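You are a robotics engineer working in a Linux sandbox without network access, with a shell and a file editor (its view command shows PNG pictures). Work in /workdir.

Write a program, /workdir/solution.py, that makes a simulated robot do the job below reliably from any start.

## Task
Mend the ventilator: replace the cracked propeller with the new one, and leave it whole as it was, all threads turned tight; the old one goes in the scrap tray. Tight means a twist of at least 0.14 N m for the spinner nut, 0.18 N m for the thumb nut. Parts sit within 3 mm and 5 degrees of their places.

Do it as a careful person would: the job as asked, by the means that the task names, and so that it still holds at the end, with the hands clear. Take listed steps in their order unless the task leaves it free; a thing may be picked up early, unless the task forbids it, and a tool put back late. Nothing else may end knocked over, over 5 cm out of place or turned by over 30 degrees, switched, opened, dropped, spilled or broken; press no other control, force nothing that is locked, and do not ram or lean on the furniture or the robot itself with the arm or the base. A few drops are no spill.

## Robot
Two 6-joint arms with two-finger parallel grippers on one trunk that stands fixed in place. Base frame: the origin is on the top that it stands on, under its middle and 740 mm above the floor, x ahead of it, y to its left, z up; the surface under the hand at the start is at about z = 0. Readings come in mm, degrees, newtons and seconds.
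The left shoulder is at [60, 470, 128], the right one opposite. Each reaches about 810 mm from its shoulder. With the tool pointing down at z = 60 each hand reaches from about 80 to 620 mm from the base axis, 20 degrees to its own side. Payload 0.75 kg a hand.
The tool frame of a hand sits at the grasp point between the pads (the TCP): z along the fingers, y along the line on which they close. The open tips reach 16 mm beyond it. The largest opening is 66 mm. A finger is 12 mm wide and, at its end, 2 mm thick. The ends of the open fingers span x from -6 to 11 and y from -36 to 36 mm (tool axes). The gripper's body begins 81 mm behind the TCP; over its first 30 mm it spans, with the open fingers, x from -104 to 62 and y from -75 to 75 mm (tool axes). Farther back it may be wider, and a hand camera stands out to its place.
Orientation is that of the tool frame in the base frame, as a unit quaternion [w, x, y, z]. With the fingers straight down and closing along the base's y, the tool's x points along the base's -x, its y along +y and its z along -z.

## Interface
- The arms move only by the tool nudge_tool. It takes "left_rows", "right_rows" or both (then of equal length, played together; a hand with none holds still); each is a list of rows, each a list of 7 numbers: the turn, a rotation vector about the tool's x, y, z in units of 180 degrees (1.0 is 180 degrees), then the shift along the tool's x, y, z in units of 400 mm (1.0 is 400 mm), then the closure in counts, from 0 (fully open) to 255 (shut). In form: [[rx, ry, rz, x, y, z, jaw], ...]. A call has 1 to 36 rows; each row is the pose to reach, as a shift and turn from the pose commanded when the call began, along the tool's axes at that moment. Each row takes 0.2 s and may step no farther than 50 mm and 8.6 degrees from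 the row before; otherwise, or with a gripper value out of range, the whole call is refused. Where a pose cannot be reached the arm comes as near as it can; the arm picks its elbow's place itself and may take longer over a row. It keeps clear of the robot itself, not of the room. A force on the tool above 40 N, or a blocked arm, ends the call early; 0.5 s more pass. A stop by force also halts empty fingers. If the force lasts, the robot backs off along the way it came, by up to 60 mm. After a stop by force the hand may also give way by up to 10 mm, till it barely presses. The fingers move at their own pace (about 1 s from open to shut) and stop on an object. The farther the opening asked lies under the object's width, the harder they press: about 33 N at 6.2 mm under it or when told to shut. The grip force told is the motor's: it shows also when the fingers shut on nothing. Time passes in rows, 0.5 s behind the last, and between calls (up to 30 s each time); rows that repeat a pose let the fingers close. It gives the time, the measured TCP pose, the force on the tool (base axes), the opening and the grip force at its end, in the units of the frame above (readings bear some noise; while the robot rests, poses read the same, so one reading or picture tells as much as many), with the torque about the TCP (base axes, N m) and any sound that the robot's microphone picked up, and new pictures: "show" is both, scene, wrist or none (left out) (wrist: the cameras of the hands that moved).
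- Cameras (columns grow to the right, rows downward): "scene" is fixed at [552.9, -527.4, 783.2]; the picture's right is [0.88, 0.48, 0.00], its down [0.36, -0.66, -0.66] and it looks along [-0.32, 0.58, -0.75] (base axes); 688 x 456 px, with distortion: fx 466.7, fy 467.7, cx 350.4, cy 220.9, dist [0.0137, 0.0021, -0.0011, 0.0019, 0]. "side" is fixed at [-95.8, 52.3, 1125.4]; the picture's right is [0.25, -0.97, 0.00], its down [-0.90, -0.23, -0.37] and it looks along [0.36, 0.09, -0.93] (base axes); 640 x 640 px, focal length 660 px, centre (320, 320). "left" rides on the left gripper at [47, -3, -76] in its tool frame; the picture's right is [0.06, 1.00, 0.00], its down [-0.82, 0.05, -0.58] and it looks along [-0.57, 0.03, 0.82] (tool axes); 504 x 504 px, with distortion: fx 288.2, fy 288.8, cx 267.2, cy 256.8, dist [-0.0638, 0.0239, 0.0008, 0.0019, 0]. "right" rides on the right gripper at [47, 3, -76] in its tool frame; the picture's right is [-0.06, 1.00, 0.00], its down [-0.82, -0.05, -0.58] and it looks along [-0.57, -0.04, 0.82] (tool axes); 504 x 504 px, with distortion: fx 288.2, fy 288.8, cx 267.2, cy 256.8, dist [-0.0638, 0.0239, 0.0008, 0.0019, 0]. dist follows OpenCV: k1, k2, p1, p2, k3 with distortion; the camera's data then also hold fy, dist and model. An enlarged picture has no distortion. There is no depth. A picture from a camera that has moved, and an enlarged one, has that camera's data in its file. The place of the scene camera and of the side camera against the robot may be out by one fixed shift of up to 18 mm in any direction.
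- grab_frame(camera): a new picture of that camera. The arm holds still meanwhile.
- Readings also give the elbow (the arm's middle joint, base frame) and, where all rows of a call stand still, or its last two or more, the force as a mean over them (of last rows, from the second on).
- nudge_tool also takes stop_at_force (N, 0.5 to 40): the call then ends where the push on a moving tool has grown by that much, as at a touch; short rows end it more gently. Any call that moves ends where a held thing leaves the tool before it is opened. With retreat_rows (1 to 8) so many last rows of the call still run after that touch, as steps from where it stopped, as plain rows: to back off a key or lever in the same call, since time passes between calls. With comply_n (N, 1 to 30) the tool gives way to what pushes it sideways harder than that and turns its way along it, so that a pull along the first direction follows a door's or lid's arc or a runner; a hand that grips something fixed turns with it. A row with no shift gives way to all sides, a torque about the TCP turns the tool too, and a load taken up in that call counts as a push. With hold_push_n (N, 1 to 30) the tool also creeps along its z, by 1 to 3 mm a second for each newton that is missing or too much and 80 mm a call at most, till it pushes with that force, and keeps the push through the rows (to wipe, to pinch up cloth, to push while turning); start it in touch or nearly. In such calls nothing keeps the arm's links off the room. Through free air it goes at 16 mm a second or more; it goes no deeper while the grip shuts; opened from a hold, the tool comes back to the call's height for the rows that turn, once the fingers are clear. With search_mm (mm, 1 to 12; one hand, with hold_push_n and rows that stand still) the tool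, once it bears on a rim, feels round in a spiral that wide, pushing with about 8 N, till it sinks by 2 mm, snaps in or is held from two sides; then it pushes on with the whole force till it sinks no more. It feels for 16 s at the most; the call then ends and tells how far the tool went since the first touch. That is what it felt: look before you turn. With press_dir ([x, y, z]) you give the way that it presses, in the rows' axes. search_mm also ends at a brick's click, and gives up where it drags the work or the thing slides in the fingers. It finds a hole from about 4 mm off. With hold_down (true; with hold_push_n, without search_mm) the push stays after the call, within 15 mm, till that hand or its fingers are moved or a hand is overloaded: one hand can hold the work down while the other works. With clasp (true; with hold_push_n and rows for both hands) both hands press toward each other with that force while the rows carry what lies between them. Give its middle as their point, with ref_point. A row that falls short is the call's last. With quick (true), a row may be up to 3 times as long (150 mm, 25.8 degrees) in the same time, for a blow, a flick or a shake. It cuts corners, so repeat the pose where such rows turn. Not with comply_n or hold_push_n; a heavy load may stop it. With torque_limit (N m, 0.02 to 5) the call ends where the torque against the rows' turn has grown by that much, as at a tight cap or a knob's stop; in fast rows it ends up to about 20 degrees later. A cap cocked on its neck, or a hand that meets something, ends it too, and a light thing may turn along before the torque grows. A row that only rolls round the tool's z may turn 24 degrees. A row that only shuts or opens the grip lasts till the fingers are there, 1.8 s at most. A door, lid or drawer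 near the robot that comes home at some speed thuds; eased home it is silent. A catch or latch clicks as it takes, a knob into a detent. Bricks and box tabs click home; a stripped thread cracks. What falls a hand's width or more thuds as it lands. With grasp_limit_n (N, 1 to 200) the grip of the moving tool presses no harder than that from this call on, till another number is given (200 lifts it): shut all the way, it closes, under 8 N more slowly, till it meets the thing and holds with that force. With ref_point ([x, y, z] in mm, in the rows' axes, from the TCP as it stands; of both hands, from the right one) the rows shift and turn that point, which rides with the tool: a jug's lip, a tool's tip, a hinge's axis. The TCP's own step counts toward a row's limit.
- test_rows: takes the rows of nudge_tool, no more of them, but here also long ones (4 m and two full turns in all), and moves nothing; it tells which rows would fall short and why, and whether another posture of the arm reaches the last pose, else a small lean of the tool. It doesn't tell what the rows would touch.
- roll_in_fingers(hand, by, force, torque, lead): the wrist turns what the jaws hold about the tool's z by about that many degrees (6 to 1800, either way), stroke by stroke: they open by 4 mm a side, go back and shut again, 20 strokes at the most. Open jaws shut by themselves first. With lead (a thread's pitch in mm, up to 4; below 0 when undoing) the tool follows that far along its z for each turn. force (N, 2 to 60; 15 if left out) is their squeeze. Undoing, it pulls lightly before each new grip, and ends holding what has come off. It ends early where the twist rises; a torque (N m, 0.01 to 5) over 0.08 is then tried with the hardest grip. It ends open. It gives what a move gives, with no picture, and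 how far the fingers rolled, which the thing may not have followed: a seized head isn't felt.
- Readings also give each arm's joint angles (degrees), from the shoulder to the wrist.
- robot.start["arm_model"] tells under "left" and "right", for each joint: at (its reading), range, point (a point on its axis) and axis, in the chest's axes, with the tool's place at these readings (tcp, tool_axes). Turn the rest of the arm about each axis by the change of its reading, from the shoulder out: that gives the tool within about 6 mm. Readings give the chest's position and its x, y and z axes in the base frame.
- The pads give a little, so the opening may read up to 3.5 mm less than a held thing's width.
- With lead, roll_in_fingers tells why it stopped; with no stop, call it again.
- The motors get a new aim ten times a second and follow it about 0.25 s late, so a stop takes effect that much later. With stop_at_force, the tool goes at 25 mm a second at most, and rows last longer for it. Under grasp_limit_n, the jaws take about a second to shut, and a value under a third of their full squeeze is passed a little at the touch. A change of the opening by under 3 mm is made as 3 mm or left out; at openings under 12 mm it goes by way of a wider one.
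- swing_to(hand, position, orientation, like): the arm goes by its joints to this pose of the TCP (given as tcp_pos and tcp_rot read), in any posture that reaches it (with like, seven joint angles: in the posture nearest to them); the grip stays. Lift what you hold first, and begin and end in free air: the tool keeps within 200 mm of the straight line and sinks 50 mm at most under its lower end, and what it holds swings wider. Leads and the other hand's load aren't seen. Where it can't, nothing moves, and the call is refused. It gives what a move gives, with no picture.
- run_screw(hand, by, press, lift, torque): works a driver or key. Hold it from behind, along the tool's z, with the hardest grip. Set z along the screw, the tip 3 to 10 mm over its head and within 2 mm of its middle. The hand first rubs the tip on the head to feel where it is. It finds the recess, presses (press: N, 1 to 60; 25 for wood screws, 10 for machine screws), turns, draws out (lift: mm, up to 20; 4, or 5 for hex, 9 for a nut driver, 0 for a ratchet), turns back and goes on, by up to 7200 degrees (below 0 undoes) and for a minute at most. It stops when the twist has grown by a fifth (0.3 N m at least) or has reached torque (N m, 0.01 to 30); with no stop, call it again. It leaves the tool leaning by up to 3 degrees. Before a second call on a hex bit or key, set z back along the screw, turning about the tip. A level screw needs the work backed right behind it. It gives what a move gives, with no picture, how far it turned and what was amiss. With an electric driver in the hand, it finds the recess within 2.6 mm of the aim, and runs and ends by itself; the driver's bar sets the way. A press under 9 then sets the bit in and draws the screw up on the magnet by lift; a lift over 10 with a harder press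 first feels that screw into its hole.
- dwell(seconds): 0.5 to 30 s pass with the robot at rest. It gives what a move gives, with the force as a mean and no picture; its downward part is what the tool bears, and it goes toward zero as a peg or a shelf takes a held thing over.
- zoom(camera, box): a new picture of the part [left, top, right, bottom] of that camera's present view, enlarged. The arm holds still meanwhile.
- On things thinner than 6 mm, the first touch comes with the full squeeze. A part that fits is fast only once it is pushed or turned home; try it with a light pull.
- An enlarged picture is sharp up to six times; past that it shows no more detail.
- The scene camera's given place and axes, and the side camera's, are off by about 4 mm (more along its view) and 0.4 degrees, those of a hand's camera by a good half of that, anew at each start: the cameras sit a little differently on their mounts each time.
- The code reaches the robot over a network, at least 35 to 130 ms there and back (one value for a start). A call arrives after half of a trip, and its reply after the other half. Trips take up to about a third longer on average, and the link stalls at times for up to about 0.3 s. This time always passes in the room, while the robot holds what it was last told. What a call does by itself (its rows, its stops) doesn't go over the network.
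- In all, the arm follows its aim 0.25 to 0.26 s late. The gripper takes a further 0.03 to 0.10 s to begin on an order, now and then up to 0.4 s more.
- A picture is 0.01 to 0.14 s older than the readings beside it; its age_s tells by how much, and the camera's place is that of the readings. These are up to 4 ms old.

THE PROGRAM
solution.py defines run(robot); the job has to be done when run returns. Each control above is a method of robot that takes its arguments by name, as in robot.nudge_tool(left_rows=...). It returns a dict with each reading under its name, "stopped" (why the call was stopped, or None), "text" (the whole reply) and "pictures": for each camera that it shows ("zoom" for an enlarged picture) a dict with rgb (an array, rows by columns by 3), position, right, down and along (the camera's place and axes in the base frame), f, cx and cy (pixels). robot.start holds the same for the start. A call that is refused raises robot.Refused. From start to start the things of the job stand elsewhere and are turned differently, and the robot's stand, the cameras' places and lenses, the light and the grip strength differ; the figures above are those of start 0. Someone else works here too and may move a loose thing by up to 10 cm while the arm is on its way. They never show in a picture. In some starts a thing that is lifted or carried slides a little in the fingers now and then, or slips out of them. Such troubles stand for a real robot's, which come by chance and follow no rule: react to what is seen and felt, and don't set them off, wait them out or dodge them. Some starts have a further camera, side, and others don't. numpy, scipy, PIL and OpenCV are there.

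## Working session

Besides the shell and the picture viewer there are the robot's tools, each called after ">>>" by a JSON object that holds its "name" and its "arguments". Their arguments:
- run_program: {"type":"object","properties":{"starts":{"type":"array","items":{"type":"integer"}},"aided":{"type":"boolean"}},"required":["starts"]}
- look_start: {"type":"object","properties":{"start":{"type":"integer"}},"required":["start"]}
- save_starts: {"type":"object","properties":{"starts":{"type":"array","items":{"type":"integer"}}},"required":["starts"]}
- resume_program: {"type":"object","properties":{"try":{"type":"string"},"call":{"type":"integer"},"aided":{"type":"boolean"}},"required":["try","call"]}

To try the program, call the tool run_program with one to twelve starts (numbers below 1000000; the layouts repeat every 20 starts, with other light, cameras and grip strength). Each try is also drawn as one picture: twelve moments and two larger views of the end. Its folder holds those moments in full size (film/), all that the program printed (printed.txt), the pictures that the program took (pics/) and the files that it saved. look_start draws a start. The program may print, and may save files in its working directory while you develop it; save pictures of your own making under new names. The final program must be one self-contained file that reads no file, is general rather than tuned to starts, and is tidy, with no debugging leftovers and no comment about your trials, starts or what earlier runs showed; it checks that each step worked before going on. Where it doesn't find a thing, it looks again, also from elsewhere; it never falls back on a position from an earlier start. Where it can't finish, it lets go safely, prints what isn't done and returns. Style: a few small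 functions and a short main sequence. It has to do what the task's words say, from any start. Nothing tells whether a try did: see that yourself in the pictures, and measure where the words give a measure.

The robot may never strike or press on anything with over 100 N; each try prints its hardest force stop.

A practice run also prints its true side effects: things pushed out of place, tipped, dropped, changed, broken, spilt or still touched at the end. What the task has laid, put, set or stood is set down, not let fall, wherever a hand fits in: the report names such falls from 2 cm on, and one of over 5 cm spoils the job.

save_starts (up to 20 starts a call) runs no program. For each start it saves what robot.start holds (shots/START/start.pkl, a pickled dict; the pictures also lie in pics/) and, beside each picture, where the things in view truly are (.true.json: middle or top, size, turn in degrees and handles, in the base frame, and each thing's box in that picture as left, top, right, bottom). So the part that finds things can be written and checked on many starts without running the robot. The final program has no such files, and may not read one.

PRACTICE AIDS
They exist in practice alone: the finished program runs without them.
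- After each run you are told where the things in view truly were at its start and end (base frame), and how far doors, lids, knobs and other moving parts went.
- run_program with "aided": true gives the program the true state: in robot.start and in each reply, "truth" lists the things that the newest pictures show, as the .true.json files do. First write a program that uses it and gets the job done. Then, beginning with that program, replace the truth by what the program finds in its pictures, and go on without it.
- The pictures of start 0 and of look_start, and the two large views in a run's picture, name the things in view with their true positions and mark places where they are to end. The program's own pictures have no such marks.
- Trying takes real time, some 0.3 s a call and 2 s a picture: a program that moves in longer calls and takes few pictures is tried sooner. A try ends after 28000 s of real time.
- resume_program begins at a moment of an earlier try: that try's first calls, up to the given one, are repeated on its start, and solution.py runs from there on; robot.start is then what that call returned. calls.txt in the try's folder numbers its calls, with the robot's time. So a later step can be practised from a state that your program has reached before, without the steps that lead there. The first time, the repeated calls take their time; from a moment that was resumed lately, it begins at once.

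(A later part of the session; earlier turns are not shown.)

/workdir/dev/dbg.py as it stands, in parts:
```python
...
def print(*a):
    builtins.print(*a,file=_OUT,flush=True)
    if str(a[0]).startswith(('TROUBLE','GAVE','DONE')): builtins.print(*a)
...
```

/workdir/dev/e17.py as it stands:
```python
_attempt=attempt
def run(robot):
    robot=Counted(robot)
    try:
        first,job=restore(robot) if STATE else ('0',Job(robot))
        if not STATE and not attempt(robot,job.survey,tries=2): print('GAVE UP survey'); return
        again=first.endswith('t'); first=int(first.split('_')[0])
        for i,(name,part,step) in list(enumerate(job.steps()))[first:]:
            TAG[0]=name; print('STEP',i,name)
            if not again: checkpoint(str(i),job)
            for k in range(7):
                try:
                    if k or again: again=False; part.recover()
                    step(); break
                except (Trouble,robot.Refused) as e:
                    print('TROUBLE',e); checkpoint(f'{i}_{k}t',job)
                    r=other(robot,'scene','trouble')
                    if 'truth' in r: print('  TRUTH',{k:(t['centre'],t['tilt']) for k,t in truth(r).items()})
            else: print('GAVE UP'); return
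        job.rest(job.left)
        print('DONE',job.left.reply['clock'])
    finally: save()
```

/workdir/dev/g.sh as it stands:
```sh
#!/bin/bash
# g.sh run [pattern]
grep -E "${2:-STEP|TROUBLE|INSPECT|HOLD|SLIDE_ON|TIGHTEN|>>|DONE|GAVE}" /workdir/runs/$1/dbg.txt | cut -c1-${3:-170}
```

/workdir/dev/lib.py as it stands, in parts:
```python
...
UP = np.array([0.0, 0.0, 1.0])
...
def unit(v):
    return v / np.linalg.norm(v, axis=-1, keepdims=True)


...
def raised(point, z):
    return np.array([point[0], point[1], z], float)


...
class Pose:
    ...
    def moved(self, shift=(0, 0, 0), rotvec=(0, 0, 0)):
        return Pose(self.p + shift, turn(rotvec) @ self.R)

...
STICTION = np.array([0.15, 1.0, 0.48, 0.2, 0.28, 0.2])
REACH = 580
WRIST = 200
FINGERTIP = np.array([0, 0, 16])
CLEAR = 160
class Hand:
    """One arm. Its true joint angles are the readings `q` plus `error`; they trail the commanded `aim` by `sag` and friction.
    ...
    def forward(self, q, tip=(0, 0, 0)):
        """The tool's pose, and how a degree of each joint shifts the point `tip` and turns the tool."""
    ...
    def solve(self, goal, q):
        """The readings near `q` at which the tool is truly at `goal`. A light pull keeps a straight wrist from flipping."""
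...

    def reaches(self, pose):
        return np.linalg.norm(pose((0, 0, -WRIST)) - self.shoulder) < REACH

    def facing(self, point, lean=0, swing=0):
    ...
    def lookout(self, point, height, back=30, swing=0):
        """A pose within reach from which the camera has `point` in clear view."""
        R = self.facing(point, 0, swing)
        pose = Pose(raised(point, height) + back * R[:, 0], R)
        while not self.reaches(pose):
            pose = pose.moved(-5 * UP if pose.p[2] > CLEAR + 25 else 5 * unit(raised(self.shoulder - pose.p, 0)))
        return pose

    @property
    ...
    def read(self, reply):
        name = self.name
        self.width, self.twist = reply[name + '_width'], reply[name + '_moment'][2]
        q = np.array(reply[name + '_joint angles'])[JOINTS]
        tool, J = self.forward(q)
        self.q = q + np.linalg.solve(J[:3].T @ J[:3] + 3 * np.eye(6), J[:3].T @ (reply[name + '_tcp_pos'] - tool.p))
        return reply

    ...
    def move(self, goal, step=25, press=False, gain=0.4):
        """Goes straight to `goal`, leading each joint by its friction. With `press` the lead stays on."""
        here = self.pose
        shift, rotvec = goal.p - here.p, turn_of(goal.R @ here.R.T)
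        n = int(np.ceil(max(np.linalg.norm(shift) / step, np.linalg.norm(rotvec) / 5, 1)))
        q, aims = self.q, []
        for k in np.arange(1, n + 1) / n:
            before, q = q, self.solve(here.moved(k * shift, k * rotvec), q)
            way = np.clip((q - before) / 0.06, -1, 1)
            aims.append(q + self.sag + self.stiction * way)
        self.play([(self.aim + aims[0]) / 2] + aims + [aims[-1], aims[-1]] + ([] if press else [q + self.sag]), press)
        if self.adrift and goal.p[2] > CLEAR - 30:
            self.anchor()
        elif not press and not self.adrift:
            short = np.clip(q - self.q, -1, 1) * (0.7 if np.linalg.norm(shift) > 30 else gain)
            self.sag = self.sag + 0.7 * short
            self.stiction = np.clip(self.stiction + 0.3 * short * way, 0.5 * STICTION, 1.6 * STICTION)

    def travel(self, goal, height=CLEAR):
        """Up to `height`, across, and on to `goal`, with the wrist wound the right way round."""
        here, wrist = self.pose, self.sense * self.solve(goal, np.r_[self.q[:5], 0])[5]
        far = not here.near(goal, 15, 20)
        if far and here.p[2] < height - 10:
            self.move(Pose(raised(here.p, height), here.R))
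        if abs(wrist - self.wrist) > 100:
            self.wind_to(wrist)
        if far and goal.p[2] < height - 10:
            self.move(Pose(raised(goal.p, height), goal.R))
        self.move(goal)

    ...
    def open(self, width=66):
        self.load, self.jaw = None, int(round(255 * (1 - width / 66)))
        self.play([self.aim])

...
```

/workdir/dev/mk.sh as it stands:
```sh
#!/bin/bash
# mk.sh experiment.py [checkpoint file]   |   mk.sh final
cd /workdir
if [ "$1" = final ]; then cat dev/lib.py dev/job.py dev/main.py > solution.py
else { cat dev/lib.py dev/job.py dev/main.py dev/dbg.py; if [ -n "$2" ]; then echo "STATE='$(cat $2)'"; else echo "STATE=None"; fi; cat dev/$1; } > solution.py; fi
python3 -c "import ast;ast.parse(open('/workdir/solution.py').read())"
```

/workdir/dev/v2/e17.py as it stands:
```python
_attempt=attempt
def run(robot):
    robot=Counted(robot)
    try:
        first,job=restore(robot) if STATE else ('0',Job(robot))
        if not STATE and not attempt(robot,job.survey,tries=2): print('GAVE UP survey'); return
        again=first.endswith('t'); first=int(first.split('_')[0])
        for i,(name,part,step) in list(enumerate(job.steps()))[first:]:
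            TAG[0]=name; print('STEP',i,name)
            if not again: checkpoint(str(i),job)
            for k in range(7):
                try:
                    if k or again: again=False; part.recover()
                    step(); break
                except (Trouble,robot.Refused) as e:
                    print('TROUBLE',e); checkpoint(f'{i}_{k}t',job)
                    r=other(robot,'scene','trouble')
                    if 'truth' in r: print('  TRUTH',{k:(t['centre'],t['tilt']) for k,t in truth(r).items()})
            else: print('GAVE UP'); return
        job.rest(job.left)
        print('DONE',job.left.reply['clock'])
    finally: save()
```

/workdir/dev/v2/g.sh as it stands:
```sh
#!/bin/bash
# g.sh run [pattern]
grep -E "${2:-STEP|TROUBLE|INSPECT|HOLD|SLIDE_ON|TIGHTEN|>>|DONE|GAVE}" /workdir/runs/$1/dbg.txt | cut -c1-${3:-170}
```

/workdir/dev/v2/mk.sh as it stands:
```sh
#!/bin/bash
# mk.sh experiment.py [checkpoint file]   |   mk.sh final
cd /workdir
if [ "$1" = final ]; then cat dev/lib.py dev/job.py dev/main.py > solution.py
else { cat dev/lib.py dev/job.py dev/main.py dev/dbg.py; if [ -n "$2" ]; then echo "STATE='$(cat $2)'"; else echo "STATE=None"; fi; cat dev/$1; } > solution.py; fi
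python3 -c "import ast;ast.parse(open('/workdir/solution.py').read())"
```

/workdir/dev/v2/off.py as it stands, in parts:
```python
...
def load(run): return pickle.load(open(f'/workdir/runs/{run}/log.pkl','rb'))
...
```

```bash
cd /workdir; dev/g.sh 052_start8 "TAKE|TURN|STATE|FETCH|TROUBLE|>>|NONE" 170; dev/mk.sh e17.py
```

```text
  TAKE spinner nut [ -8.76 203.54  10.5 ] top [-0. -0.  1.] tool z [ 0.  0. -1.] y [-0.03  1.    0.  ]
FETCHED 0 445.8 [-0.69  0.09 21.3 ] [ 0.   -0.01 -1.  ]
STATE dropped 0 (array([ 60., 204.,  13.]), 180, -108.0) t 454.6
  TAKE spinner nut [ 59.35 204.64  14.5 ] top [-0. -0. -1.] tool z [ 0.26  0.01 -0.97] y [ 0.03 -1.    0.  ]
  TURN_OVER tilt 14 top [-0.01  0.   -1.  ]
  TAKE spinner nut [ -9.51 203.6   14.5 ] top [ 0.  0. -1.] tool z [ 0.49  0.12 -0.87] y [ 0.23 -0.97  0.  ]
  TURN_OVER tilt 28 top [-0.01 -0.   -1.  ]
  TAKE spinner nut [-17.01 203.27  16.  ] top [ 0.98  0.22 -0.  ] tool z [ 0.  0. -1.] y [-0.22  0.98  0.  ]
  TURN_OVER tilt 1 top [ 0.98  0.22 -0.  ]
  TAKE spinner nut [ -6.53 204.86  16.  ] top [-0.98 -0.21 -0.  ] tool z [ 0.49  0.11 -0.87] y [ 0.21 -0.98  0.  ]
  TURN_OVER tilt 28 top [-0.98 -0.21  0.01]
  TAKE spinner nut [ -9.67 203.69  10.5 ] top [-0.  0.  1.] tool z [ 0.  0. -1.] y [-0.03  1.    0.  ]
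FETCHED 1 655.8 [-0.42  0.14 21.56] [-0.  0. -1.]
STATE dropped 1 (array([ 39., 164.,  16.]), 121, 134.0) t 665.1
  TAKE spinner nut [ 39.56 165.79  16.  ] top [ 0.88  0.47 -0.  ] tool z [ 0.  0. -1.] y [ 0.47 -0.88  0.  ]
  TURN_OVER tilt 0 top [0.88 0.47 0.  ]
  TAKE spinner nut [ -6.83 202.64  16.  ] top [-0.12  0.99  0.  ] tool z [ 0.  0. -1.] y [-0.99 -0.12  0.  ]
  TURN_OVER tilt 0 top [-0.12  0.99 -0.  ]
  TAKE spinner nut [ -7.33 204.52  16.  ] top [-0.97 -0.23 -0.  ] tool z [ 0.49  0.11 -0.87] y [ 0.23 -0.97  0.  ]
  TURN_OVER tilt 29 top [-0.97 -0.23  0.01]
  TAKE spinner nut [-12.78 204.68  10.5 ] top [-0. -0.  1.] tool z [ 0.  0. -1.] y [-0.03  1.    0.  ]
FETCHED 2 848.6 [-0.73  0.22 20.47] [-0.  0. -1.]
STATE dropped 2 (array([-118.,  215.,   13.]), 180, -165.0) t 861.6
  TAKE spinner nut [-118.79  215.26   14.5 ] top [ 0. -0. -1.] tool z [ 0.  0. -1.] y [-0.03  1.    0.  ]
  TURN_OVER tilt 0 top [-0.  0. -1.]
  TAKE spinner nut [ -8.75 204.52  14.5 ] top [ 0.  0. -1.] tool z [ 0.49  0.12 -0.87] y [ 0.23 -0.97  0.  ]
  TURN_OVER tilt 29 top [-0.01 -0.   -1.  ]
  TAKE spinner nut [-16.13 202.15  16.  ] top [ 0.97  0.25 -0.  ] tool z [ 0.  0. -1.] y [ 0.25 -0.97  0.  ]
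  TURN_OVER tilt 0 top [ 0.97  0.25 -0.  ]
  TAKE spinner nut [ -7.18 205.26  16.  ] top [-0.97 -0.24 -0.  ] tool z [ 0.49  0.12 -0.87] y [ 0.24 -0.97  0.  ]
  TURN_OVER tilt 29 top [-0.97 -0.24  0.01]
  TAKE spinner nut [-11.95 204.27  10.5 ] top [-0. -0.  1.] tool z [ 0.  0. -1.] y [-0.03  1.    0.  ]
FETCHED 3 1076.7 [-0.    0.12 22.  ] [ 0. -0. -1.]
STATE dropped 3 (array([ 51., 134.,  15.]), 90, -148.0) t 1085.4
  TAKE spinner nut [ 51.16 132.94  16.  ] top [-0.54  0.84  0.  ] tool z [ 0.14 -0.22 -0.97] y [0.84 0.54 0.  ]
  TURN_OVER tilt 15 top [-0.54  0.84  0.  ]
  TAKE spinner nut [ -6.97 202.65  16.  ] top [-0.97 -0.24 -0.  ] tool z [ 0.49  0.12 -0.87] y [ 0.24 -0.97  0.  ]
  TURN_OVER tilt 29 top [-0.97 -0.24  0.01]
  TAKE spinner nut [ -9.9  204.69  10.5 ] top [-0.  0.  1.] tool z [ 0.  0. -1.] y [-0.03  1.    0.  ]
FETCHED 4 1211.1 [-0.37  0.15 20.8 ] [-0. -0. -1.]
STATE dropped 4 (array([ 74., 148.,  13.]), 0, 160.0) t 1219.8
  TAKE spinner nut [ 73.   148.99  10.5 ] top [-0. -0.  1.] tool z [ 0.19 -0.18 -0.97] y [0.69 0.73 0.  ]
  TURN_OVER tilt 14 top [ 0.01 -0.01  1.  ]
  TAKE spinner nut [ -7.12 202.99  10.5 ] top [-0.  0.  1.] tool z [ 0.  0. -1.] y [-0.03  1.    0.  ]
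   >> stopped in row 35 (left hand): the torque grew by the amount asked; the commanded pose is now the measured one
```

>>> {"name": "run_program", "arguments": {"starts": [200,201,202,203,204,205,206,207,208,209,210,211]}}

```text
start 200: the program ran to its end; ended at 837 s after 474 calls; force stops 0; side effects: none; picture: runs/053_start200/film.png
truly, at the start (base frame, mm): propeller middle [184.0, -102.0, 16.0], turned 41.0 degrees; louvre panel middle [307.0, 100.0, 105.0], turned -90.0 degrees; spinner nut middle [320.0, 100.0, 83.0], turned -90.0 degrees; thumb nut middle [213.0, 100.0, 100.0], turned -90.0 degrees; cracked propeller middle [321.0, 100.0, 54.0], turned -90.0 degrees; scrap tray top [420.0, -150.0, 4.0], turned -90.0 degrees; scrap tray middle [420.0, -150.0, 15.0], turned -90.0 degrees; fan leaflet middle [528.0, 476.0, 133.0], turned -94.0 degrees
truly, at the end (base frame, mm): propeller middle [320.0, 102.0, 54.0], turned 26.0 degrees; louvre panel middle [307.0, 99.0, 105.0], turned -90.0 degrees; spinner nut middle [320.0, 100.0, 83.0], turned -58.0 degrees; thumb nut middle [213.0, 100.0, 100.0], turned -109.0 degrees; cracked propeller middle [416.0, -146.0, 20.0], turned -110.0 degrees; scrap tray top [420.0, -150.0, 4.0], turned -90.0 degrees; scrap tray middle [420.0, -150.0, 15.0], turned -90.0 degrees; fan leaflet middle [528.0, 476.0, 133.0], turned -94.0 degrees
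TROUBLE the new propeller slipped out of the fingers
DONE 837.0

start 201: the program ran to its end; ended at 749 s after 415 calls; force stops 0; side effects: none; picture: runs/053_start201/film.png
truly, at the start (base frame, mm): propeller middle [175.0, -70.0, 16.0], turned 162.0 degrees; louvre panel middle [407.0, 100.0, 105.0], turned -90.0 degrees; spinner nut middle [420.0, 100.0, 83.0], turned -90.0 degrees; thumb nut middle [313.0, 100.0, 100.0], turned -90.0 degrees; cracked propeller middle [421.0, 100.0, 54.0], turned -90.0 degrees; scrap tray top [520.0, -150.0, 4.0], turned -90.0 degrees; scrap tray middle [520.0, -150.0, 15.0], turned -90.0 degrees
truly, at the end (base frame, mm): propeller middle [419.0, 100.0, 54.0], turned 146.0 degrees; louvre panel middle [407.0, 101.0, 105.0], turned -90.0 degrees; spinner nut middle [420.0, 100.0, 83.0], turned -65.0 degrees; thumb nut middle [313.0, 100.0, 100.0], turned -85.0 degrees; cracked propeller middle [521.0, -143.0, 20.0], turned -118.0 degrees; scrap tray top [520.0, -150.0, 4.0], turned -90.0 degrees; scrap tray middle [520.0, -150.0, 15.0], turned -90.0 degrees
DONE 748.6

start 202: the program ran to its end; ended at 765 s after 436 calls; force stops 0; side effects: none; picture: runs/053_start202/film.png
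truly, at the start (base frame, mm): propeller middle [174.0, -109.0, 16.0], turned 121.0 degrees; louvre panel middle [357.0, 100.0, 105.0], turned -90.0 degrees; spinner nut middle [370.0, 100.0, 83.0], turned -90.0 degrees; thumb nut middle [263.0, 100.0, 100.0], turned -90.0 degrees; cracked propeller middle [371.0, 100.0, 54.0], turned -90.0 degrees; scrap tray top [470.0, -150.0, 4.0], turned -90.0 degrees; scrap tray middle [470.0, -150.0, 15.0], turned -90.0 degrees
truly, at the end (base frame, mm): propeller middle [369.0, 100.0, 54.0], turned 109.0 degrees; louvre panel middle [357.0, 99.0, 105.0], turned -90.0 degrees; spinner nut middle [370.0, 100.0, 83.0], turned -81.0 degrees; thumb nut middle [263.0, 100.0, 100.0], turned -94.0 degrees; cracked propeller middle [472.0, -149.0, 20.0], turned -113.0 degrees; scrap tray top [470.0, -150.0, 4.0], turned -90.0 degrees; scrap tray middle [470.0, -150.0, 15.0], turned -90.0 degrees
DONE 764.7

start 203: the program ran to its end; ended at 785 s after 439 calls; force stops 0; side effects: none; picture: runs/053_start203/film.png
truly, at the start (base frame, mm): propeller middle [181.0, -140.0, 16.0], turned 112.0 degrees; louvre panel middle [357.0, 100.0, 105.0], turned -90.0 degrees; spinner nut middle [370.0, 100.0, 83.0], turned -90.0 degrees; thumb nut middle [263.0, 100.0, 100.0], turned -90.0 degrees; cracked propeller middle [371.0, 100.0, 54.0], turned -90.0 degrees; scrap tray top [470.0, -150.0, 4.0], turned -90.0 degrees; scrap tray middle [470.0, -150.0, 15.0], turned -90.0 degrees; fan leaflet middle [634.0, 333.0, 133.0], turned -92.0 degrees
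truly, at the end (base frame, mm): propeller middle [369.0, 101.0, 54.0], turned 104.0 degrees; louvre panel middle [357.0, 99.0, 105.0], turned -90.0 degrees; spinner nut middle [370.0, 100.0, 83.0], turned -59.0 degrees; thumb nut middle [263.0, 100.0, 100.0], turned -93.0 degrees; cracked propeller middle [472.0, -150.0, 20.0], turned -114.0 degrees; scrap tray top [470.0, -150.0, 4.0], turned -90.0 degrees; scrap tray middle [470.0, -150.0, 15.0], turned -90.0 degrees
DONE 785.4

start 204: the program ran to its end; ended at 776 s after 433 calls; force stops 0; side effects: none; picture: runs/053_start204/film.png
truly, at the start (base frame, mm): propeller middle [121.0, -186.0, 16.0], turned -105.0 degrees; louvre panel middle [207.0, 50.0, 105.0], turned -90.0 degrees; spinner nut middle [220.0, 50.0, 83.0], turned -90.0 degrees; thumb nut middle [113.0, 50.0, 100.0], turned -90.0 degrees; cracked propeller middle [221.0, 50.0, 54.0], turned -90.0 degrees; scrap tray top [320.0, -200.0, 4.0], turned -90.0 degrees; scrap tray middle [320.0, -200.0, 15.0], turned -90.0 degrees; fan leaflet middle [456.0, 418.0, 133.0], turned -106.0 degrees
truly, at the end (base frame, mm): propeller middle [221.0, 49.0, 54.0], turned -120.0 degrees; louvre panel middle [207.0, 51.0, 105.0], turned -90.0 degrees; spinner nut middle [220.0, 50.0, 83.0], turned -30.0 degrees; thumb nut middle [113.0, 50.0, 100.0], turned -60.0 degrees; cracked propeller middle [323.0, -200.0, 20.0], turned -117.0 degrees; scrap tray top [320.0, -200.0, 4.0], turned -90.0 degrees; scrap tray middle [320.0, -200.0, 15.0], turned -90.0 degrees; fan leaflet middle [456.0, 418.0, 133.0], turned -106.0 degrees
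DONE 776.5

start 205: the program ran to its end; ended at 775 s after 435 calls; force stops 0; side effects: none; picture: runs/053_start205/film.png
truly, at the start (base frame, mm): propeller middle [71.0, -181.0, 16.0], turned 35.0 degrees; louvre panel middle [257.0, 50.0, 105.0], turned -90.0 degrees; spinner nut middle [270.0, 50.0, 83.0], turned -90.0 degrees; thumb nut middle [163.0, 50.0, 100.0], turned -90.0 degrees; cracked propeller middle [271.0, 50.0, 54.0], turned -90.0 degrees; scrap tray top [370.0, -200.0, 4.0], turned -90.0 degrees; scrap tray middle [370.0, -200.0, 15.0], turned -90.0 degrees; fan leaflet middle [483.0, 399.0, 133.0], turned -103.0 degrees
truly, at the end (base frame, mm): propeller middle [270.0, 52.0, 54.0], turned 14.0 degrees; louvre panel middle [257.0, 51.0, 105.0], turned -90.0 degrees; spinner nut middle [270.0, 50.0, 83.0], turned -54.0 degrees; thumb nut middle [163.0, 50.0, 100.0], turned -94.0 degrees; cracked propeller middle [371.0, -198.0, 20.0], turned -116.0 degrees; scrap tray top [370.0, -200.0, 4.0], turned -90.0 degrees; scrap tray middle [370.0, -200.0, 15.0], turned -90.0 degrees; fan leaflet middle [483.0, 399.0, 133.0], turned -103.0 degrees
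DONE 775.0

start 206: the program ran to its end; ended at 763 s after 438 calls; force stops 0; side effects: none; picture: runs/053_start206/film.png
truly, at the start (base frame, mm): propeller middle [125.0, -180.0, 16.0], turned -140.0 degrees; louvre panel middle [257.0, 100.0, 105.0], turned -90.0 degrees; spinner nut middle [270.0, 100.0, 83.0], turned -90.0 degrees; thumb nut middle [163.0, 100.0, 100.0], turned -90.0 degrees; cracked propeller middle [271.0, 100.0, 54.0], turned -90.0 degrees; scrap tray top [370.0, -150.0, 4.0], turned -90.0 degrees; scrap tray middle [370.0, -150.0, 15.0], turned -90.0 degrees; fan leaflet middle [439.0, 457.0, 133.0], turned -77.0 degrees
truly, at the end (base frame, mm): propeller middle [271.0, 99.0, 54.0], turned -137.0 degrees; louvre panel middle [257.0, 99.0, 105.0], turned -90.0 degrees; spinner nut middle [270.0, 100.0, 83.0], turned -51.0 degrees; thumb nut middle [163.0, 100.0, 100.0], turned -95.0 degrees; cracked propeller middle [370.0, -150.0, 20.0], turned -113.0 degrees; scrap tray top [370.0, -150.0, 4.0], turned -90.0 degrees; scrap tray middle [370.0, -150.0, 15.0], turned -90.0 degrees; fan leaflet middle [439.0, 457.0, 133.0], turned -77.0 degrees
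DONE 763.2

start 207: the program ran to its end; ended at 758 s after 423 calls; force stops 0; side effects: none; picture: runs/053_start207/film.png
truly, at the start (base frame, mm): propeller middle [161.0, -123.0, 16.0], turned -151.0 degrees; louvre panel middle [357.0, 100.0, 105.0], turned -90.0 degrees; spinner nut middle [370.0, 100.0, 83.0], turned -90.0 degrees; thumb nut middle [263.0, 100.0, 100.0], turned -90.0 degrees; cracked propeller middle [371.0, 100.0, 54.0], turned -90.0 degrees; scrap tray top [470.0, -150.0, 4.0], turned -90.0 degrees; scrap tray middle [470.0, -150.0, 15.0], turned -90.0 degrees; fan leaflet middle [589.0, 447.0, 133.0], turned -80.0 degrees
truly, at the end (base frame, mm): propeller middle [370.0, 99.0, 54.0], turned -164.0 degrees; louvre panel middle [357.0, 101.0, 105.0], turned -90.0 degrees; spinner nut middle [370.0, 100.0, 83.0], turned -61.0 degrees; thumb nut middle [263.0, 100.0, 100.0], turned -95.0 degrees; cracked propeller middle [471.0, -149.0, 20.0], turned -113.0 degrees; scrap tray top [470.0, -150.0, 4.0], turned -90.0 degrees; scrap tray middle [470.0, -150.0, 15.0], turned -90.0 degrees
DONE 757.7

start 208: the program ran to its end; ended at 836 s after 474 calls; force stops 0; side effects: none; picture: runs/053_start208/film.png
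truly, at the start (base frame, mm): propeller middle [207.0, -90.0, 16.0], turned 56.0 degrees; louvre panel middle [407.0, 50.0, 105.0], turned -90.0 degrees; spinner nut middle [420.0, 50.0, 83.0], turned -90.0 degrees; thumb nut middle [313.0, 50.0, 100.0], turned -90.0 degrees; cracked propeller middle [421.0, 50.0, 54.0], turned -90.0 degrees; scrap tray top [520.0, -200.0, 4.0], turned -90.0 degrees; scrap tray middle [520.0, -200.0, 15.0], turned -90.0 degrees; fan leaflet middle [673.0, 244.0, 133.0], turned -81.0 degrees
truly, at the end (base frame, mm): propeller middle [420.0, 52.0, 54.0], turned 43.0 degrees; louvre panel middle [408.0, 51.0, 105.0], turned -90.0 degrees; spinner nut middle [420.0, 50.0, 83.0], turned 110.0 degrees; thumb nut middle [313.0, 50.0, 100.0], turned -95.0 degrees; cracked propeller middle [523.0, -199.0, 20.0], turned -115.0 degrees; scrap tray top [520.0, -200.0, 4.0], turned -90.0 degrees; scrap tray middle [520.0, -200.0, 15.0], turned -90.0 degrees
DONE 835.6

start 209: the program ran to its end; ended at 773 s after 438 calls; force stops 0; side effects: none; picture: runs/053_start209/film.png
truly, at the start (base frame, mm): propeller middle [86.0, -179.0, 16.0], turned -112.0 degrees; louvre panel middle [207.0, 50.0, 105.0], turned -90.0 degrees; spinner nut middle [220.0, 50.0, 83.0], turned -90.0 degrees; thumb nut middle [113.0, 50.0, 100.0], turned -90.0 degrees; cracked propeller middle [221.0, 50.0, 54.0], turned -90.0 degrees; scrap tray top [320.0, -200.0, 4.0], turned -90.0 degrees; scrap tray middle [320.0, -200.0, 15.0], turned -90.0 degrees; fan leaflet middle [476.0, 256.0, 133.0], turned -91.0 degrees
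truly, at the end (base frame, mm): propeller middle [221.0, 49.0, 54.0], turned -124.0 degrees; louvre panel middle [207.0, 51.0, 105.0], turned -90.0 degrees; spinner nut middle [220.0, 50.0, 83.0], turned -62.0 degrees; thumb nut middle [113.0, 50.0, 100.0], turned -60.0 degrees; cracked propeller middle [322.0, -199.0, 20.0], turned -117.0 degrees; scrap tray top [320.0, -200.0, 4.0], turned -90.0 degrees; scrap tray middle [320.0, -200.0, 15.0], turned -90.0 degrees; fan leaflet middle [476.0, 256.0, 133.0], turned -91.0 degrees
DONE 772.9

start 210: the program ran to its end; ended at 650 s after 381 calls; force stops 0; side effects: none; picture: runs/053_start210/film.png
truly, at the start (base frame, mm): propeller middle [174.0, -65.0, 16.0], turned 84.0 degrees; louvre panel middle [407.0, 50.0, 105.0], turned -90.0 degrees; spinner nut middle [420.0, 50.0, 83.0], turned -90.0 degrees; thumb nut middle [313.0, 50.0, 100.0], turned -90.0 degrees; cracked propeller middle [421.0, 50.0, 54.0], turned -90.0 degrees; scrap tray top [520.0, -200.0, 4.0], turned -90.0 degrees; scrap tray middle [520.0, -200.0, 15.0], turned -90.0 degrees
truly, at the end (base frame, mm): propeller middle [419.0, 51.0, 54.0], turned 65.0 degrees; louvre panel middle [144.0, 183.0, 20.0], turned -90.0 degrees; spinner nut middle [420.0, 50.0, 83.0], turned -82.0 degrees; thumb nut middle [323.0, 229.0, 10.0], turned 25.0 degrees; cracked propeller middle [521.0, -200.0, 20.0], turned -114.0 degrees; scrap tray top [520.0, -200.0, 4.0], turned -90.0 degrees; scrap tray middle [520.0, -200.0, 15.0], turned -90.0 degrees
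TROUBLE the louvre panel slipped out of the fingers
TROUBLE the left arm cannot reach [443.  65. 160.]
TROUBLE the left arm cannot reach [444.  64. 160.]
TROUBLE the left arm cannot reach [437.  65. 183.]
TROUBLE the left arm cannot reach [437.  65. 183.]
TROUBLE the left arm cannot reach [437.  65. 183.]
TROUBLE the left arm cannot reach [437.  65. 183.]
TROUBLE the left arm cannot reach [437.  65. 183.]
GAVE UP

start 211: the program ran to its end; ended at 788 s after 437 calls; force stops 0; side effects: none; picture: runs/053_start211/film.png
truly, at the start (base frame, mm): propeller middle [168.0, -111.0, 16.0], turned -20.0 degrees; louvre panel middle [357.0, 100.0, 105.0], turned -90.0 degrees; spinner nut middle [370.0, 100.0, 83.0], turned -90.0 degrees; thumb nut middle [263.0, 100.0, 100.0], turned -90.0 degrees; cracked propeller middle [371.0, 100.0, 54.0], turned -90.0 degrees; scrap tray top [470.0, -150.0, 4.0], turned -90.0 degrees; scrap tray middle [470.0, -150.0, 15.0], turned -90.0 degrees
truly, at the end (base frame, mm): propeller middle [371.0, 101.0, 54.0], turned -32.0 degrees; louvre panel middle [357.0, 101.0, 105.0], turned -90.0 degrees; spinner nut middle [370.0, 100.0, 83.0], turned -74.0 degrees; thumb nut middle [263.0, 100.0, 100.0], turned -96.0 degrees; cracked propeller middle [471.0, -153.0, 20.0], turned -113.0 degrees; scrap tray top [470.0, -150.0, 4.0], turned -90.0 degrees; scrap tray middle [470.0, -150.0, 15.0], turned -90.0 degrees
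DONE 788.1
```

```bash
cd /workdir; sed -n '/STEP 6/,$p' runs/053_start210/dbg.txt | cut -c1-200 | head -70; echo; dev/g.sh 053_start208; grep -c "out of reach" runs/053_*/dbg.txt
```

```text
STEP 6 put the louvre panel back
CHECKPOINT 6 call 341
TROUBLE the left arm cannot reach [443.  65. 160.]
CHECKPOINT 6_0t call 342
TROUBLE the left arm cannot reach [444.  64. 160.]
CHECKPOINT 6_1t call 345
  l move t=618.2 c349 to [444.   62.9 160. ] miss [-0.7   0.46 16.23] rot [-1.35 -1.18  0.09] F [-2.6  3.3  0.3] w 34.0 
  l move t=621.2 c351 to [436.99  64.84 158.  ] miss [ 0.13  0.51 -0.72] rot [0.17 0.19 0.13] F [-5.5  5.4 -4.5] w 66.0 
   find #44 PANEL NONE
TROUBLE the left arm cannot reach [437.  65. 183.]
CHECKPOINT 6_2t call 352
  l move t=625.4 c356 to [436.76  65.45 163.74] miss [ 0.37 -0.6   6.1 ] rot [-0.44 -0.41 -0.01] F [-1.9  3.1 -1. ] w 34.0 
  l move t=628.2 c358 to [436.99  64.84 158.  ] miss [ 1.22 -0.23  3.72] rot [-0.21 -0.3   0.15] F [-5.5  5.1 -2.6] w 66.0 
   find #46 PANEL NONE
TROUBLE the left arm cannot reach [437.  65. 183.]
CHECKPOINT 6_3t call 359
  l move t=632.3 c363 to [438.51  64.15 163.18] miss [ 0.25 -0.3   5.86] rot [-0.41 -0.26  0.  ] F [ 0.3 -1.6  1.1] w 34.0 
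  l move t=635.1 c365 to [436.99  64.84 158.  ] miss [ 0.03 -0.89  0.5 ] rot [-0.22 -0.29 -0.19] F [ 6.9 -8.2  3.4] w 66.0 
   find #48 PANEL NONE
TROUBLE the left arm cannot reach [437.  65. 183.]
CHECKPOINT 6_4t call 366
  l move t=639.4 c370 to [437.3   63.77 160.  ] miss [ 0.46 -0.79  1.23] rot [-0.22 -0.07  0.09] F [-6.1  7.6 -4.9] w 34.0 
  l move t=642.1 c372 to [436.99  64.84 158.  ] miss [-0.37 -0.03  3.95] rot [-0.28 -0.12  0.06] F [-7.9  7.5 -4.4] w 66.0 
   find #50 PANEL NONE
TROUBLE the left arm cannot reach [437.  65. 183.]
CHECKPOINT 6_5t call 373
  l move t=646.3 c377 to [437.01  64.2  164.41] miss [ 0.35 -0.44  0.24] rot [-0.13 -0.12 -0.  ] F [-0.9 -0.8  0.2] w 34.0 
  l move t=649.1 c379 to [436.99  64.84 158.  ] miss [ 0.87  0.01 -4.15] rot [0.25 0.26 0.15] F [ 8.9 -8.2  4. ] w 66.0 
   find #52 PANEL NONE
TROUBLE the left arm cannot reach [437.  65. 183.]
CHECKPOINT 6_6t call 380
GAVE UP

STEP 0 take the thumb nut off
  HOLD #14 thumb nut moved [-0.33  0.02 -0.03] tilt 0.1 at [326.74  61.89 127.17] 
  HOLD #15 thumb nut moved [-0.02 -0.04  0.16] tilt 0.4 at [333.83 241.29  37.51] 
STEP 1 take the louvre panel off
  INSPECT louvre panel [-0.15 -0.05 -0.13] tilt 0.1 hits 213 0.82
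  HOLD #17 louvre panel moved [ 0.23 -0.02  0.19] tilt 0.4 at [434.46  65.   115.17] 
  HOLD #18 louvre panel moved [-0.04 -0.05 -0.03] tilt 0.3 at [166.88 192.17  35.66] 
STEP 2 take the spinner nut off
  HOLD #19 spinner nut moved [ 0.25 -0.67  0.74] tilt 0.2 at [433.75  63.29 132.16] 
  HOLD #20 spinner nut moved [ 0.25 -0.05 -0.37] tilt 0.4 at [419.12 267.91  37.75] 
STEP 3 put the cracked propeller in the scrap tray
  INSPECT cracked propeller [0.02 0.19 0.2 ] tilt 0.1 hits 124 0.62
  HOLD #23 cracked propeller NONE 
  HOLD #24 cracked propeller moved [0.16 0.09 0.18] tilt 0.1 at [ 523.43 -206.19   41.91] 
STEP 4 fit the new propeller
  HOLD #30 new propeller moved [ 0.72 -0.29 -0.01] tilt 0.5 at [214.72 -93.95  30.7 ] 
  HOLD #31 new propeller moved [-0.02  0.02 -0.15] tilt 0.3 at [428.69  46.37 107.25] 
  SLIDE_ON new propeller True [ 0.31  1.29 -0.12]
  INSPECT new propeller [0.16 0.6  0.09] tilt 0.1 hits 158 0.79
STEP 5 screw the spinner nut on
  HOLD #38 spinner nut moved [0.96 0.86 0.56] tilt 0.2 at [485.2  222.45  29.44] 
  HOLD #42 spinner nut moved [ 0.25 -0.4  -0.71] tilt 0.5 at [418.07 267.58  27.73] 
  HOLD #43 spinner nut moved [-0.01 -0.02  0.08] tilt 0.6 at [434.41  62.71  95.4 ] 
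  SLIDE_ON spinner nut True [-0.04 -0.2   7.43]
   >> stopped in row 35 (left hand): the torque grew by the amount asked; the commanded pose is now the measured one
  TIGHTEN spinner nut True idle 0.01 turns -0.01
  INSPECT spinner nut [-0.   -0.03  0.08] tilt 0.0 hits 59 0.92
STEP 6 put the louvre panel back
  HOLD #48 louvre panel moved [-0.13 -0.6   0.26] tilt 0.3 at [166.76 190.63  30.92] 
  HOLD #49 louvre panel moved [-0.07  0.1   0.04] tilt 1.0 at [437.9   71.22 121.9 ] 
  SLIDE_ON louvre panel True [-0.02  0.73 -0.05]
  INSPECT louvre panel [-0.13  0.5  -0.06] tilt 0.0 hits 201 0.80
STEP 7 screw the thumb nut on
  HOLD #54 thumb nut moved [ 0.16 -0.08 -0.32] tilt 0.2 at [332.13 241.12  29.01] 
  HOLD #55 thumb nut moved [-0.32 -0.05  0.64] tilt 0.4 at [331.38  59.64 121.87] 
  SLIDE_ON thumb nut True [ 0.08 -0.24  6.57]
   >> stopped in row 3 (left hand): the torque grew by the amount asked; the commanded pose is now the measured one
  TIGHTEN thumb nut True idle 0.05 turns -0.12
  INSPECT thumb nut [-0.01 -0.05 -0.29] tilt 0.0 hits 92 1.00
DONE 835.6
runs/053_start200/dbg.txt:0
runs/053_start201/dbg.txt:0
runs/053_start202/dbg.txt:0
runs/053_start203/dbg.txt:0
runs/053_start204/dbg.txt:0
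runs/053_start205/dbg.txt:0
runs/053_start206/dbg.txt:0
runs/053_start207/dbg.txt:0
runs/053_start208/dbg.txt:0
runs/053_start209/dbg.txt:0
runs/053_start210/dbg.txt:0
runs/053_start211/dbg.txt:0
```

```bash
cd /workdir; grep -n "error" runs/053_start210/dbg.txt | cut -c1-200; sed -n '/STEP 1/,/STEP 2/p' runs/053_start210/dbg.txt | cut -c1-200; grep -B14 "STEP 6" runs/053_start210/dbg.txt | cut -c1-200
```

```text
7:  l error [ 0.   -0.02 -0.03 -5.6  -2.51  0.15] rise -0.13 fan [445.31  69.88   0.  ] 3.26
10:  l error [ 0.    0.15 -0.19 -5.56 -2.81 -1.07] rise -0.17 fan [444.26  65.67   0.  ] 2.13
13:  l error [ 0.    0.2  -0.24 -5.52 -2.8  -1.03] rise -0.01 fan [444.25  65.39   0.  ] 2.21
16:  l error [ 0.    0.21 -0.27 -5.47 -2.77 -1.05] rise 0.02 fan [444.02  65.24   0.  ] 2.17
19:  l error [ 0.    0.2  -0.2  -5.44 -2.84 -1.06] rise 0.34 fan [443.98  65.1    0.  ] 2.12
25:  r error [0.   0.03 0.03 1.81 0.47 0.02] rise -0.07 fan [414.41  53.62   0.  ] 0.59
28:  r error [ 0.    0.    0.07  1.88  0.23 -0.38] rise -0.34 fan [413.49  55.61   0.  ] 1.06
31:  r error [ 0.   -0.03  0.05  1.86  0.28 -0.19] rise -0.70 fan [413.8  54.9   0. ] 0.85
34:  r error [ 0.   -0.05  0.05  1.85  0.24 -0.23] rise -0.74 fan [413.8   55.01   0.  ] 0.89
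37:  r error [ 0.   -0.04  0.04  1.86  0.24 -0.23] rise -0.63 fan [413.75  55.08   0.  ] 0.88
STEP 1 take the louvre panel off
CHECKPOINT 1 call 85
  l move t=165.5 c87 to [339.17 241.11 160.  ] miss [ 1.09 -0.64  0.32] rot [ 0.09  0.19 -0.09] F [ 3.  -2.6  0.9] w 65.8 
  l move t=170.5 c88 to [436.99  64.84 158.  ] miss [-0.11 -0.66  0.38] rot [ 0.32 -0.06  0.2 ] F [-0.9  1.9 -1.7] w 65.8 
   find #16 PANEL [444.31  64.4   85.02] rot [-0.03 -0.13  2.33] moved [ 0.33 -0.7   0.02] hits 242 0.90
  INSPECT louvre panel [ 0.33 -0.7   0.02] tilt 0.1 hits 242 0.90
  l move t=174.6 c91 to [437.22  64.14 123.  ] miss [ 0.06 -0.76 -1.45] rot [ 0.13 -0.01 -0.15] F [ 2.5 -2.1  1.1] w 28.5 
  l trim c92 miss [-0.14 -0.46 -1.37]
  l close louvre panel w 13.5 g 30.1 held [-7.75 -0.04 36.88]
   >> stopped in row 9 (left hand): the held thing left the tool; the commanded pose is now the measured one
TROUBLE the louvre panel slipped out of the fingers
CHECKPOINT 1_0t call 94
  l move t=183.3 c98 to [436.7  65.2 160. ] miss [-1.06  0.48  2.23] rot [-0.05 -0.03  0.06] F [ 2.4 -2.5  0. ] w 33.0 
  l move t=186.1 c100 to [436.99  64.84 158.  ] miss [-0.8   0.36 -1.59] rot [0.04 0.06 0.15] F [ 8.4 -9.5  3.6] w 66.0 
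   find #18 PANEL [444.25  64.93  84.94] rot [-0.03 -0.16  2.41] moved [ 0.27 -0.17 -0.06] hits 239 0.89
  INSPECT louvre panel [ 0.27 -0.17 -0.06] tilt 0.2 hits 239 0.89
  l move t=188.9 c103 to [436.99  64.84 158.  ] miss [-1.11  0.72  3.35] rot [-0.03 -0.    0.15] F [-7.2  8.  -4.5] w 66.0 
   find #19 PANEL [444.26  64.71  85.17] rot [ 0.01 -0.13  2.4 ] moved [ 0.27 -0.4   0.17] hits 247 0.89
  INSPECT louvre panel [ 0.27 -0.4   0.17] tilt 0.1 hits 247 0.89
  l move t=193.0 c106 to [437.17  64.41 123.15] miss [-0.13  0.99 -1.24] rot [0.11 0.16 0.14] F [-5.6  6.6 -4.2] w 28.0 
  l trim c109 miss [ 0.51 -0.24 -2.53]
  l close louvre panel w 13.5 g 30.4 held [-6.64 -0.04 36.65]
  l move t=200.2 c111 to [437.45  64.49 154.62] miss [-1.28  1.44  0.36] rot [ 0.28  0.14 -0.09] F [-5.3  6.4 -5.3] w 13.5 
  HOLD #20 louvre panel moved [-0.34 -0.01  0.28] tilt 0.2 at [442.54  66.31 118.63] 
  l move t=204.4 c113 to [167.73 189.86 164.34] miss [-0.72  0.62  2.4 ] rot [-0.38 -0.61  0.01] F [ 0.6 -3.  -0.3] w 13.5 
  l move t=206.6 c114 to [167.73 189.86  71.34] miss [-0.14  1.4   0.88] rot [-0.1  -0.15 -0.14] F [-2.1  4.1 -3.4] w 13.5 
  HOLD #21 louvre panel moved [-0.05 -0.04 -0.04] tilt 0.1 at [174.07 191.36  35.85] 
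  l move t=209.8 c116 to [167.75 189.93  32.38] miss [ 1.05 -0.34  3.79] rot [ 0.   -0.23 -0.19] F [-2.   3.4 18.6] w 13.5 PRESS
  l move t=213.8 c119 to [169.79 189.44  71.72] miss [ 1.15 -0.86  2.42] rot [-0.29 -0.53  0.17] F [ 1.2 -1.1  0. ] w 28.5 
STEP 2 take the spinner nut off
  l roll 3 t=595.3 q6 0.0 a-q -3.00 Mz 0.25 p [443.95  65.44  91.79] F [-3.3  4.5  0. ] w 30.0 
  l roll 3 t=596.1 q6 -2.9 a-q -3.10 Mz 0.23 p [443.84  65.56  91.68] F [ 5.7 -5.2  2.6] w 30.0 
  l roll 3 t=596.9 q6 -6.0 a-q -3.00 Mz 0.27 p [443.95  65.44  91.69] F [ 3.  -4.3  1.2] w 30.0 
  l roll 3 t=597.7 q6 -9.2 a-q -2.80 Mz 0.23 p [443.95  65.54  91.71] F [ 5.6 -5.4  1.9] w 30.0 
  l roll 3 t=598.5 q6 -11.5 a-q -3.50 Mz 0.36 p [444.15  65.24  91.72] F [ 7.4 -8.4  6.8] w 30.0 
  TIGHTEN spinner nut True idle 0.03 turns -0.02
  l move t=602.4 c336 to [443.24  66.05 127.57] miss [-0.84  0.59  1.15] rot [0.02 0.19 1.7 ] F [ 5.8 -5.5  1.3] w 45.0 
  l move t=605.2 c338 to [442.51  66.24 160.  ] miss [-0.86  0.48  5.41] rot [-0.26 -0.2   1.25] F [ 1.4 -2.2  1.5] w 66.0 
  l move t=609.0 c339 to [443.98  65.1  160.  ] miss [-1.07 -1.3   4.8 ] rot [-0.26  0.04  0.84] F [-2.4  2.5 -1.1] w 66.0 
  l move t=610.9 c340 to [443.98  65.1  125.5 ] miss [-0.34 -0.03 -9.51] rot [0.72 0.44 0.46] F [-0.2 -1.1 -1.8] w 66.0 
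   fit #41 SPINNER [443.97  65.04  69.78] rot [ 0.   -0.    2.12] moved [-0.01 -0.07 -0.22] hits 61 0.95
   fit #41 SPINNER [443.97  65.04  69.78] rot [ 0.   -0.    2.12] moved [-0.01 -0.07 -3.22] hits 61 0.95
   fit #41 SPINNER [443.97  65.04  69.78] rot [ 0.   -0.    2.12] moved [-0.01 -0.07 -6.22] hits 61 0.95
  INSPECT spinner nut [-0.01 -0.07 -0.22] tilt 0.0 hits 61 0.95
STEP 6 put the louvre panel back
```

```bash
cd /workdir; cat > /tmp/t21.py <<'E'
exec(open('/workdir/dev/off.py').read())
class R: pass
for n in (4,8,10,16,28,30,36):
    r=R(); r.start=pickle.load(open(f'/workdir/shots/{n}/start.pkl','rb'))
    h=Hand(r,'left')
    q=h.q.copy(); out=[]
    for e in (2,10,20,30,40,50):
        q[2]=e; q[1]=40; P=h.forward(q)[0]; out.append(np.linalg.norm(P((0,0,-WRIST))-h.shoulder))
    print(n,h.shoulder,np.array(out),np.linalg.norm(h.pivots[4]-h.home((0,0,-WRIST))))
E
python3 /tmp/t21.py; grep -h "l error" runs/053_start2{01,08,10}/dbg.txt | awk 'NR%5==0'; grep -h "slipped" runs/*/dbg.txt runs/*/printed.txt 2>/dev/null | sort | uniq -c;  grep -l "slipped" runs/*/printed.txt
```

```text
4 [ 60.1 469.9 128. ] [603.98 605.92 604.2  597.88 587.02 571.68] 0.311334917135706
8 [ 59.9 469.9 128. ] [603.97 605.92 604.2  597.88 587.01 571.68] 0.3138762333167463
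10 [ 60.  470.  127.9] [603.86 605.81 604.11 597.8  586.95 571.63] 0.2945303460220345
16 [ 60.  470.1 128.1] [603.98 605.91 604.19 597.86 586.99 571.65] 0.3006349877604356
28 [ 60.  470.1 127.9] [603.86 605.81 604.11 597.8  586.95 571.63] 0.2929071930004015
30 [ 60.2 470.  128. ] [603.93 605.88 604.16 597.84 586.97 571.64] 0.20189338263691145
36 [ 60.  470.  127.9] [603.92 605.87 604.15 597.83 586.97 571.64] 0.2955561073025759
  l error [ 0.    0.08 -0.04 -1.56 -1.12  0.63] rise -0.29 fan [426.45 104.82   0.  ] 0.71
  l error [ 0.    0.08  0.05 -4.86 -1.12  4.8 ] rise -0.80 fan [434.13  63.95   0.  ] 1.57
  l error [ 0.    0.2  -0.2  -5.44 -2.84 -1.06] rise 0.34 fan [443.98  65.1    0.  ] 2.12
      2 TROUBLE the louvre panel slipped out of the fingers
      8 TROUBLE the new propeller slipped out of the fingers
      1 Trouble: the louvre panel slipped out of the fingers
      2 Trouble: the thumb nut slipped out of the fingers
runs/029_start12/printed.txt
runs/029_start3/printed.txt
runs/030_start113/printed.txt
runs/030_start117/printed.txt
runs/030_start119/printed.txt
runs/041_start113/printed.txt
runs/053_start200/printed.txt
runs/053_start210/printed.txt
```

```bash
cd /workdir; python3 - <<'E'
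L=open('dev/lib.py').read(); J=open('dev/job.py').read()
def rep(s,a,b):
    assert s.count(a)==1,a
    return s.replace(a,b)
L=rep(L,"REACH = 580\n","REACH = 580\nSTRETCH = 595\n")
L=rep(L,"""    def reaches(self, pose):
        return np.linalg.norm(pose((0, 0, -WRIST)) - self.shoulder) < REACH
""",'''    def reaches(self, pose, reach=REACH):
        return np.linalg.norm(pose((0, 0, -WRIST)) - self.shoulder) < reach

    def drawn_in(self, pose, reach):
        """The pose, brought toward the shoulder till it is within that reach."""
        while not self.reaches(pose, reach):
            pose = pose.moved(unit(raised(self.shoulder - pose.p, 0)))
        return pose
''')
L=rep(L,"""        while not self.reaches(pose):
            pose = pose.moved(-5 * UP if pose.p[2] > CLEAR + 25 else 5 * unit(raised(self.shoulder - pose.p, 0)))
        return pose
""","""        while not self.reaches(pose) and pose.p[2] > CLEAR + 25:
            pose = pose.moved(-5 * UP)
        return self.drawn_in(pose, REACH)
""")
L=rep(L,"""        here = self.pose
        shift, rotvec = goal.p""","""        here, goal = self.pose, self.drawn_in(goal, STRETCH)
        shift, rotvec = goal.p""")
L=rep(L,"self.sense * self.solve(goal, np.r_[self.q[:5], 0])[5]","self.sense * self.solve(self.drawn_in(goal, STRETCH), np.r_[self.q[:5], 0])[5]")
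open('dev/lib.py','w').write(L); open('dev/job.py','w').write(J)
E
dev/mk.sh e17.py; cat dev/stats.py
```

```text
import sys,re,glob,numpy as np
np.set_printoptions(precision=2,suppress=True,linewidth=200)
for d in sorted(glob.glob(f'/workdir/runs/{sys.argv[1]}_start*'),key=lambda s:int(s.split('start')[1])):
    T=open(d+'/dbg.txt').read().split('\n'); out=[d.split('_')[-1]]
    so=''.join(l.split()[1][0]+('+' if 'True' in l else '-') for l in T if 'SLIDE_ON' in l); out.append(so)
    for l in T:
        if 'TIGHTEN' in l: out.append(' '.join(l.split()[3:]).replace('idle ','i').replace('turns ','t'))
        m=re.search(r'HOLD #(\d+) (\w+).* moved \[(.*?)\] tilt (\S+)',l)
        if m:
            v=np.array(m[3].split(),float)
            if np.linalg.norm(v)>2.7: out.append(f'#{m[1]}{m[2]}{v}')
        if 'HOLD' in l and 'NONE' in l: out.append('NONE'+l.split()[1]+l.split()[2])
        if 'INSPECT' in l and 'None' in l: out.append('noinsp:'+l.split()[1])
        if '>>' in l and 'torque grew' not in l: out.append(l[6:70])
    g=[float(l.split(' g ')[1].split()[0]) for l in T if ' close ' in l]
    out.append(f'grip {np.median(g):.0f}')
    print(' | '.join(out))
```

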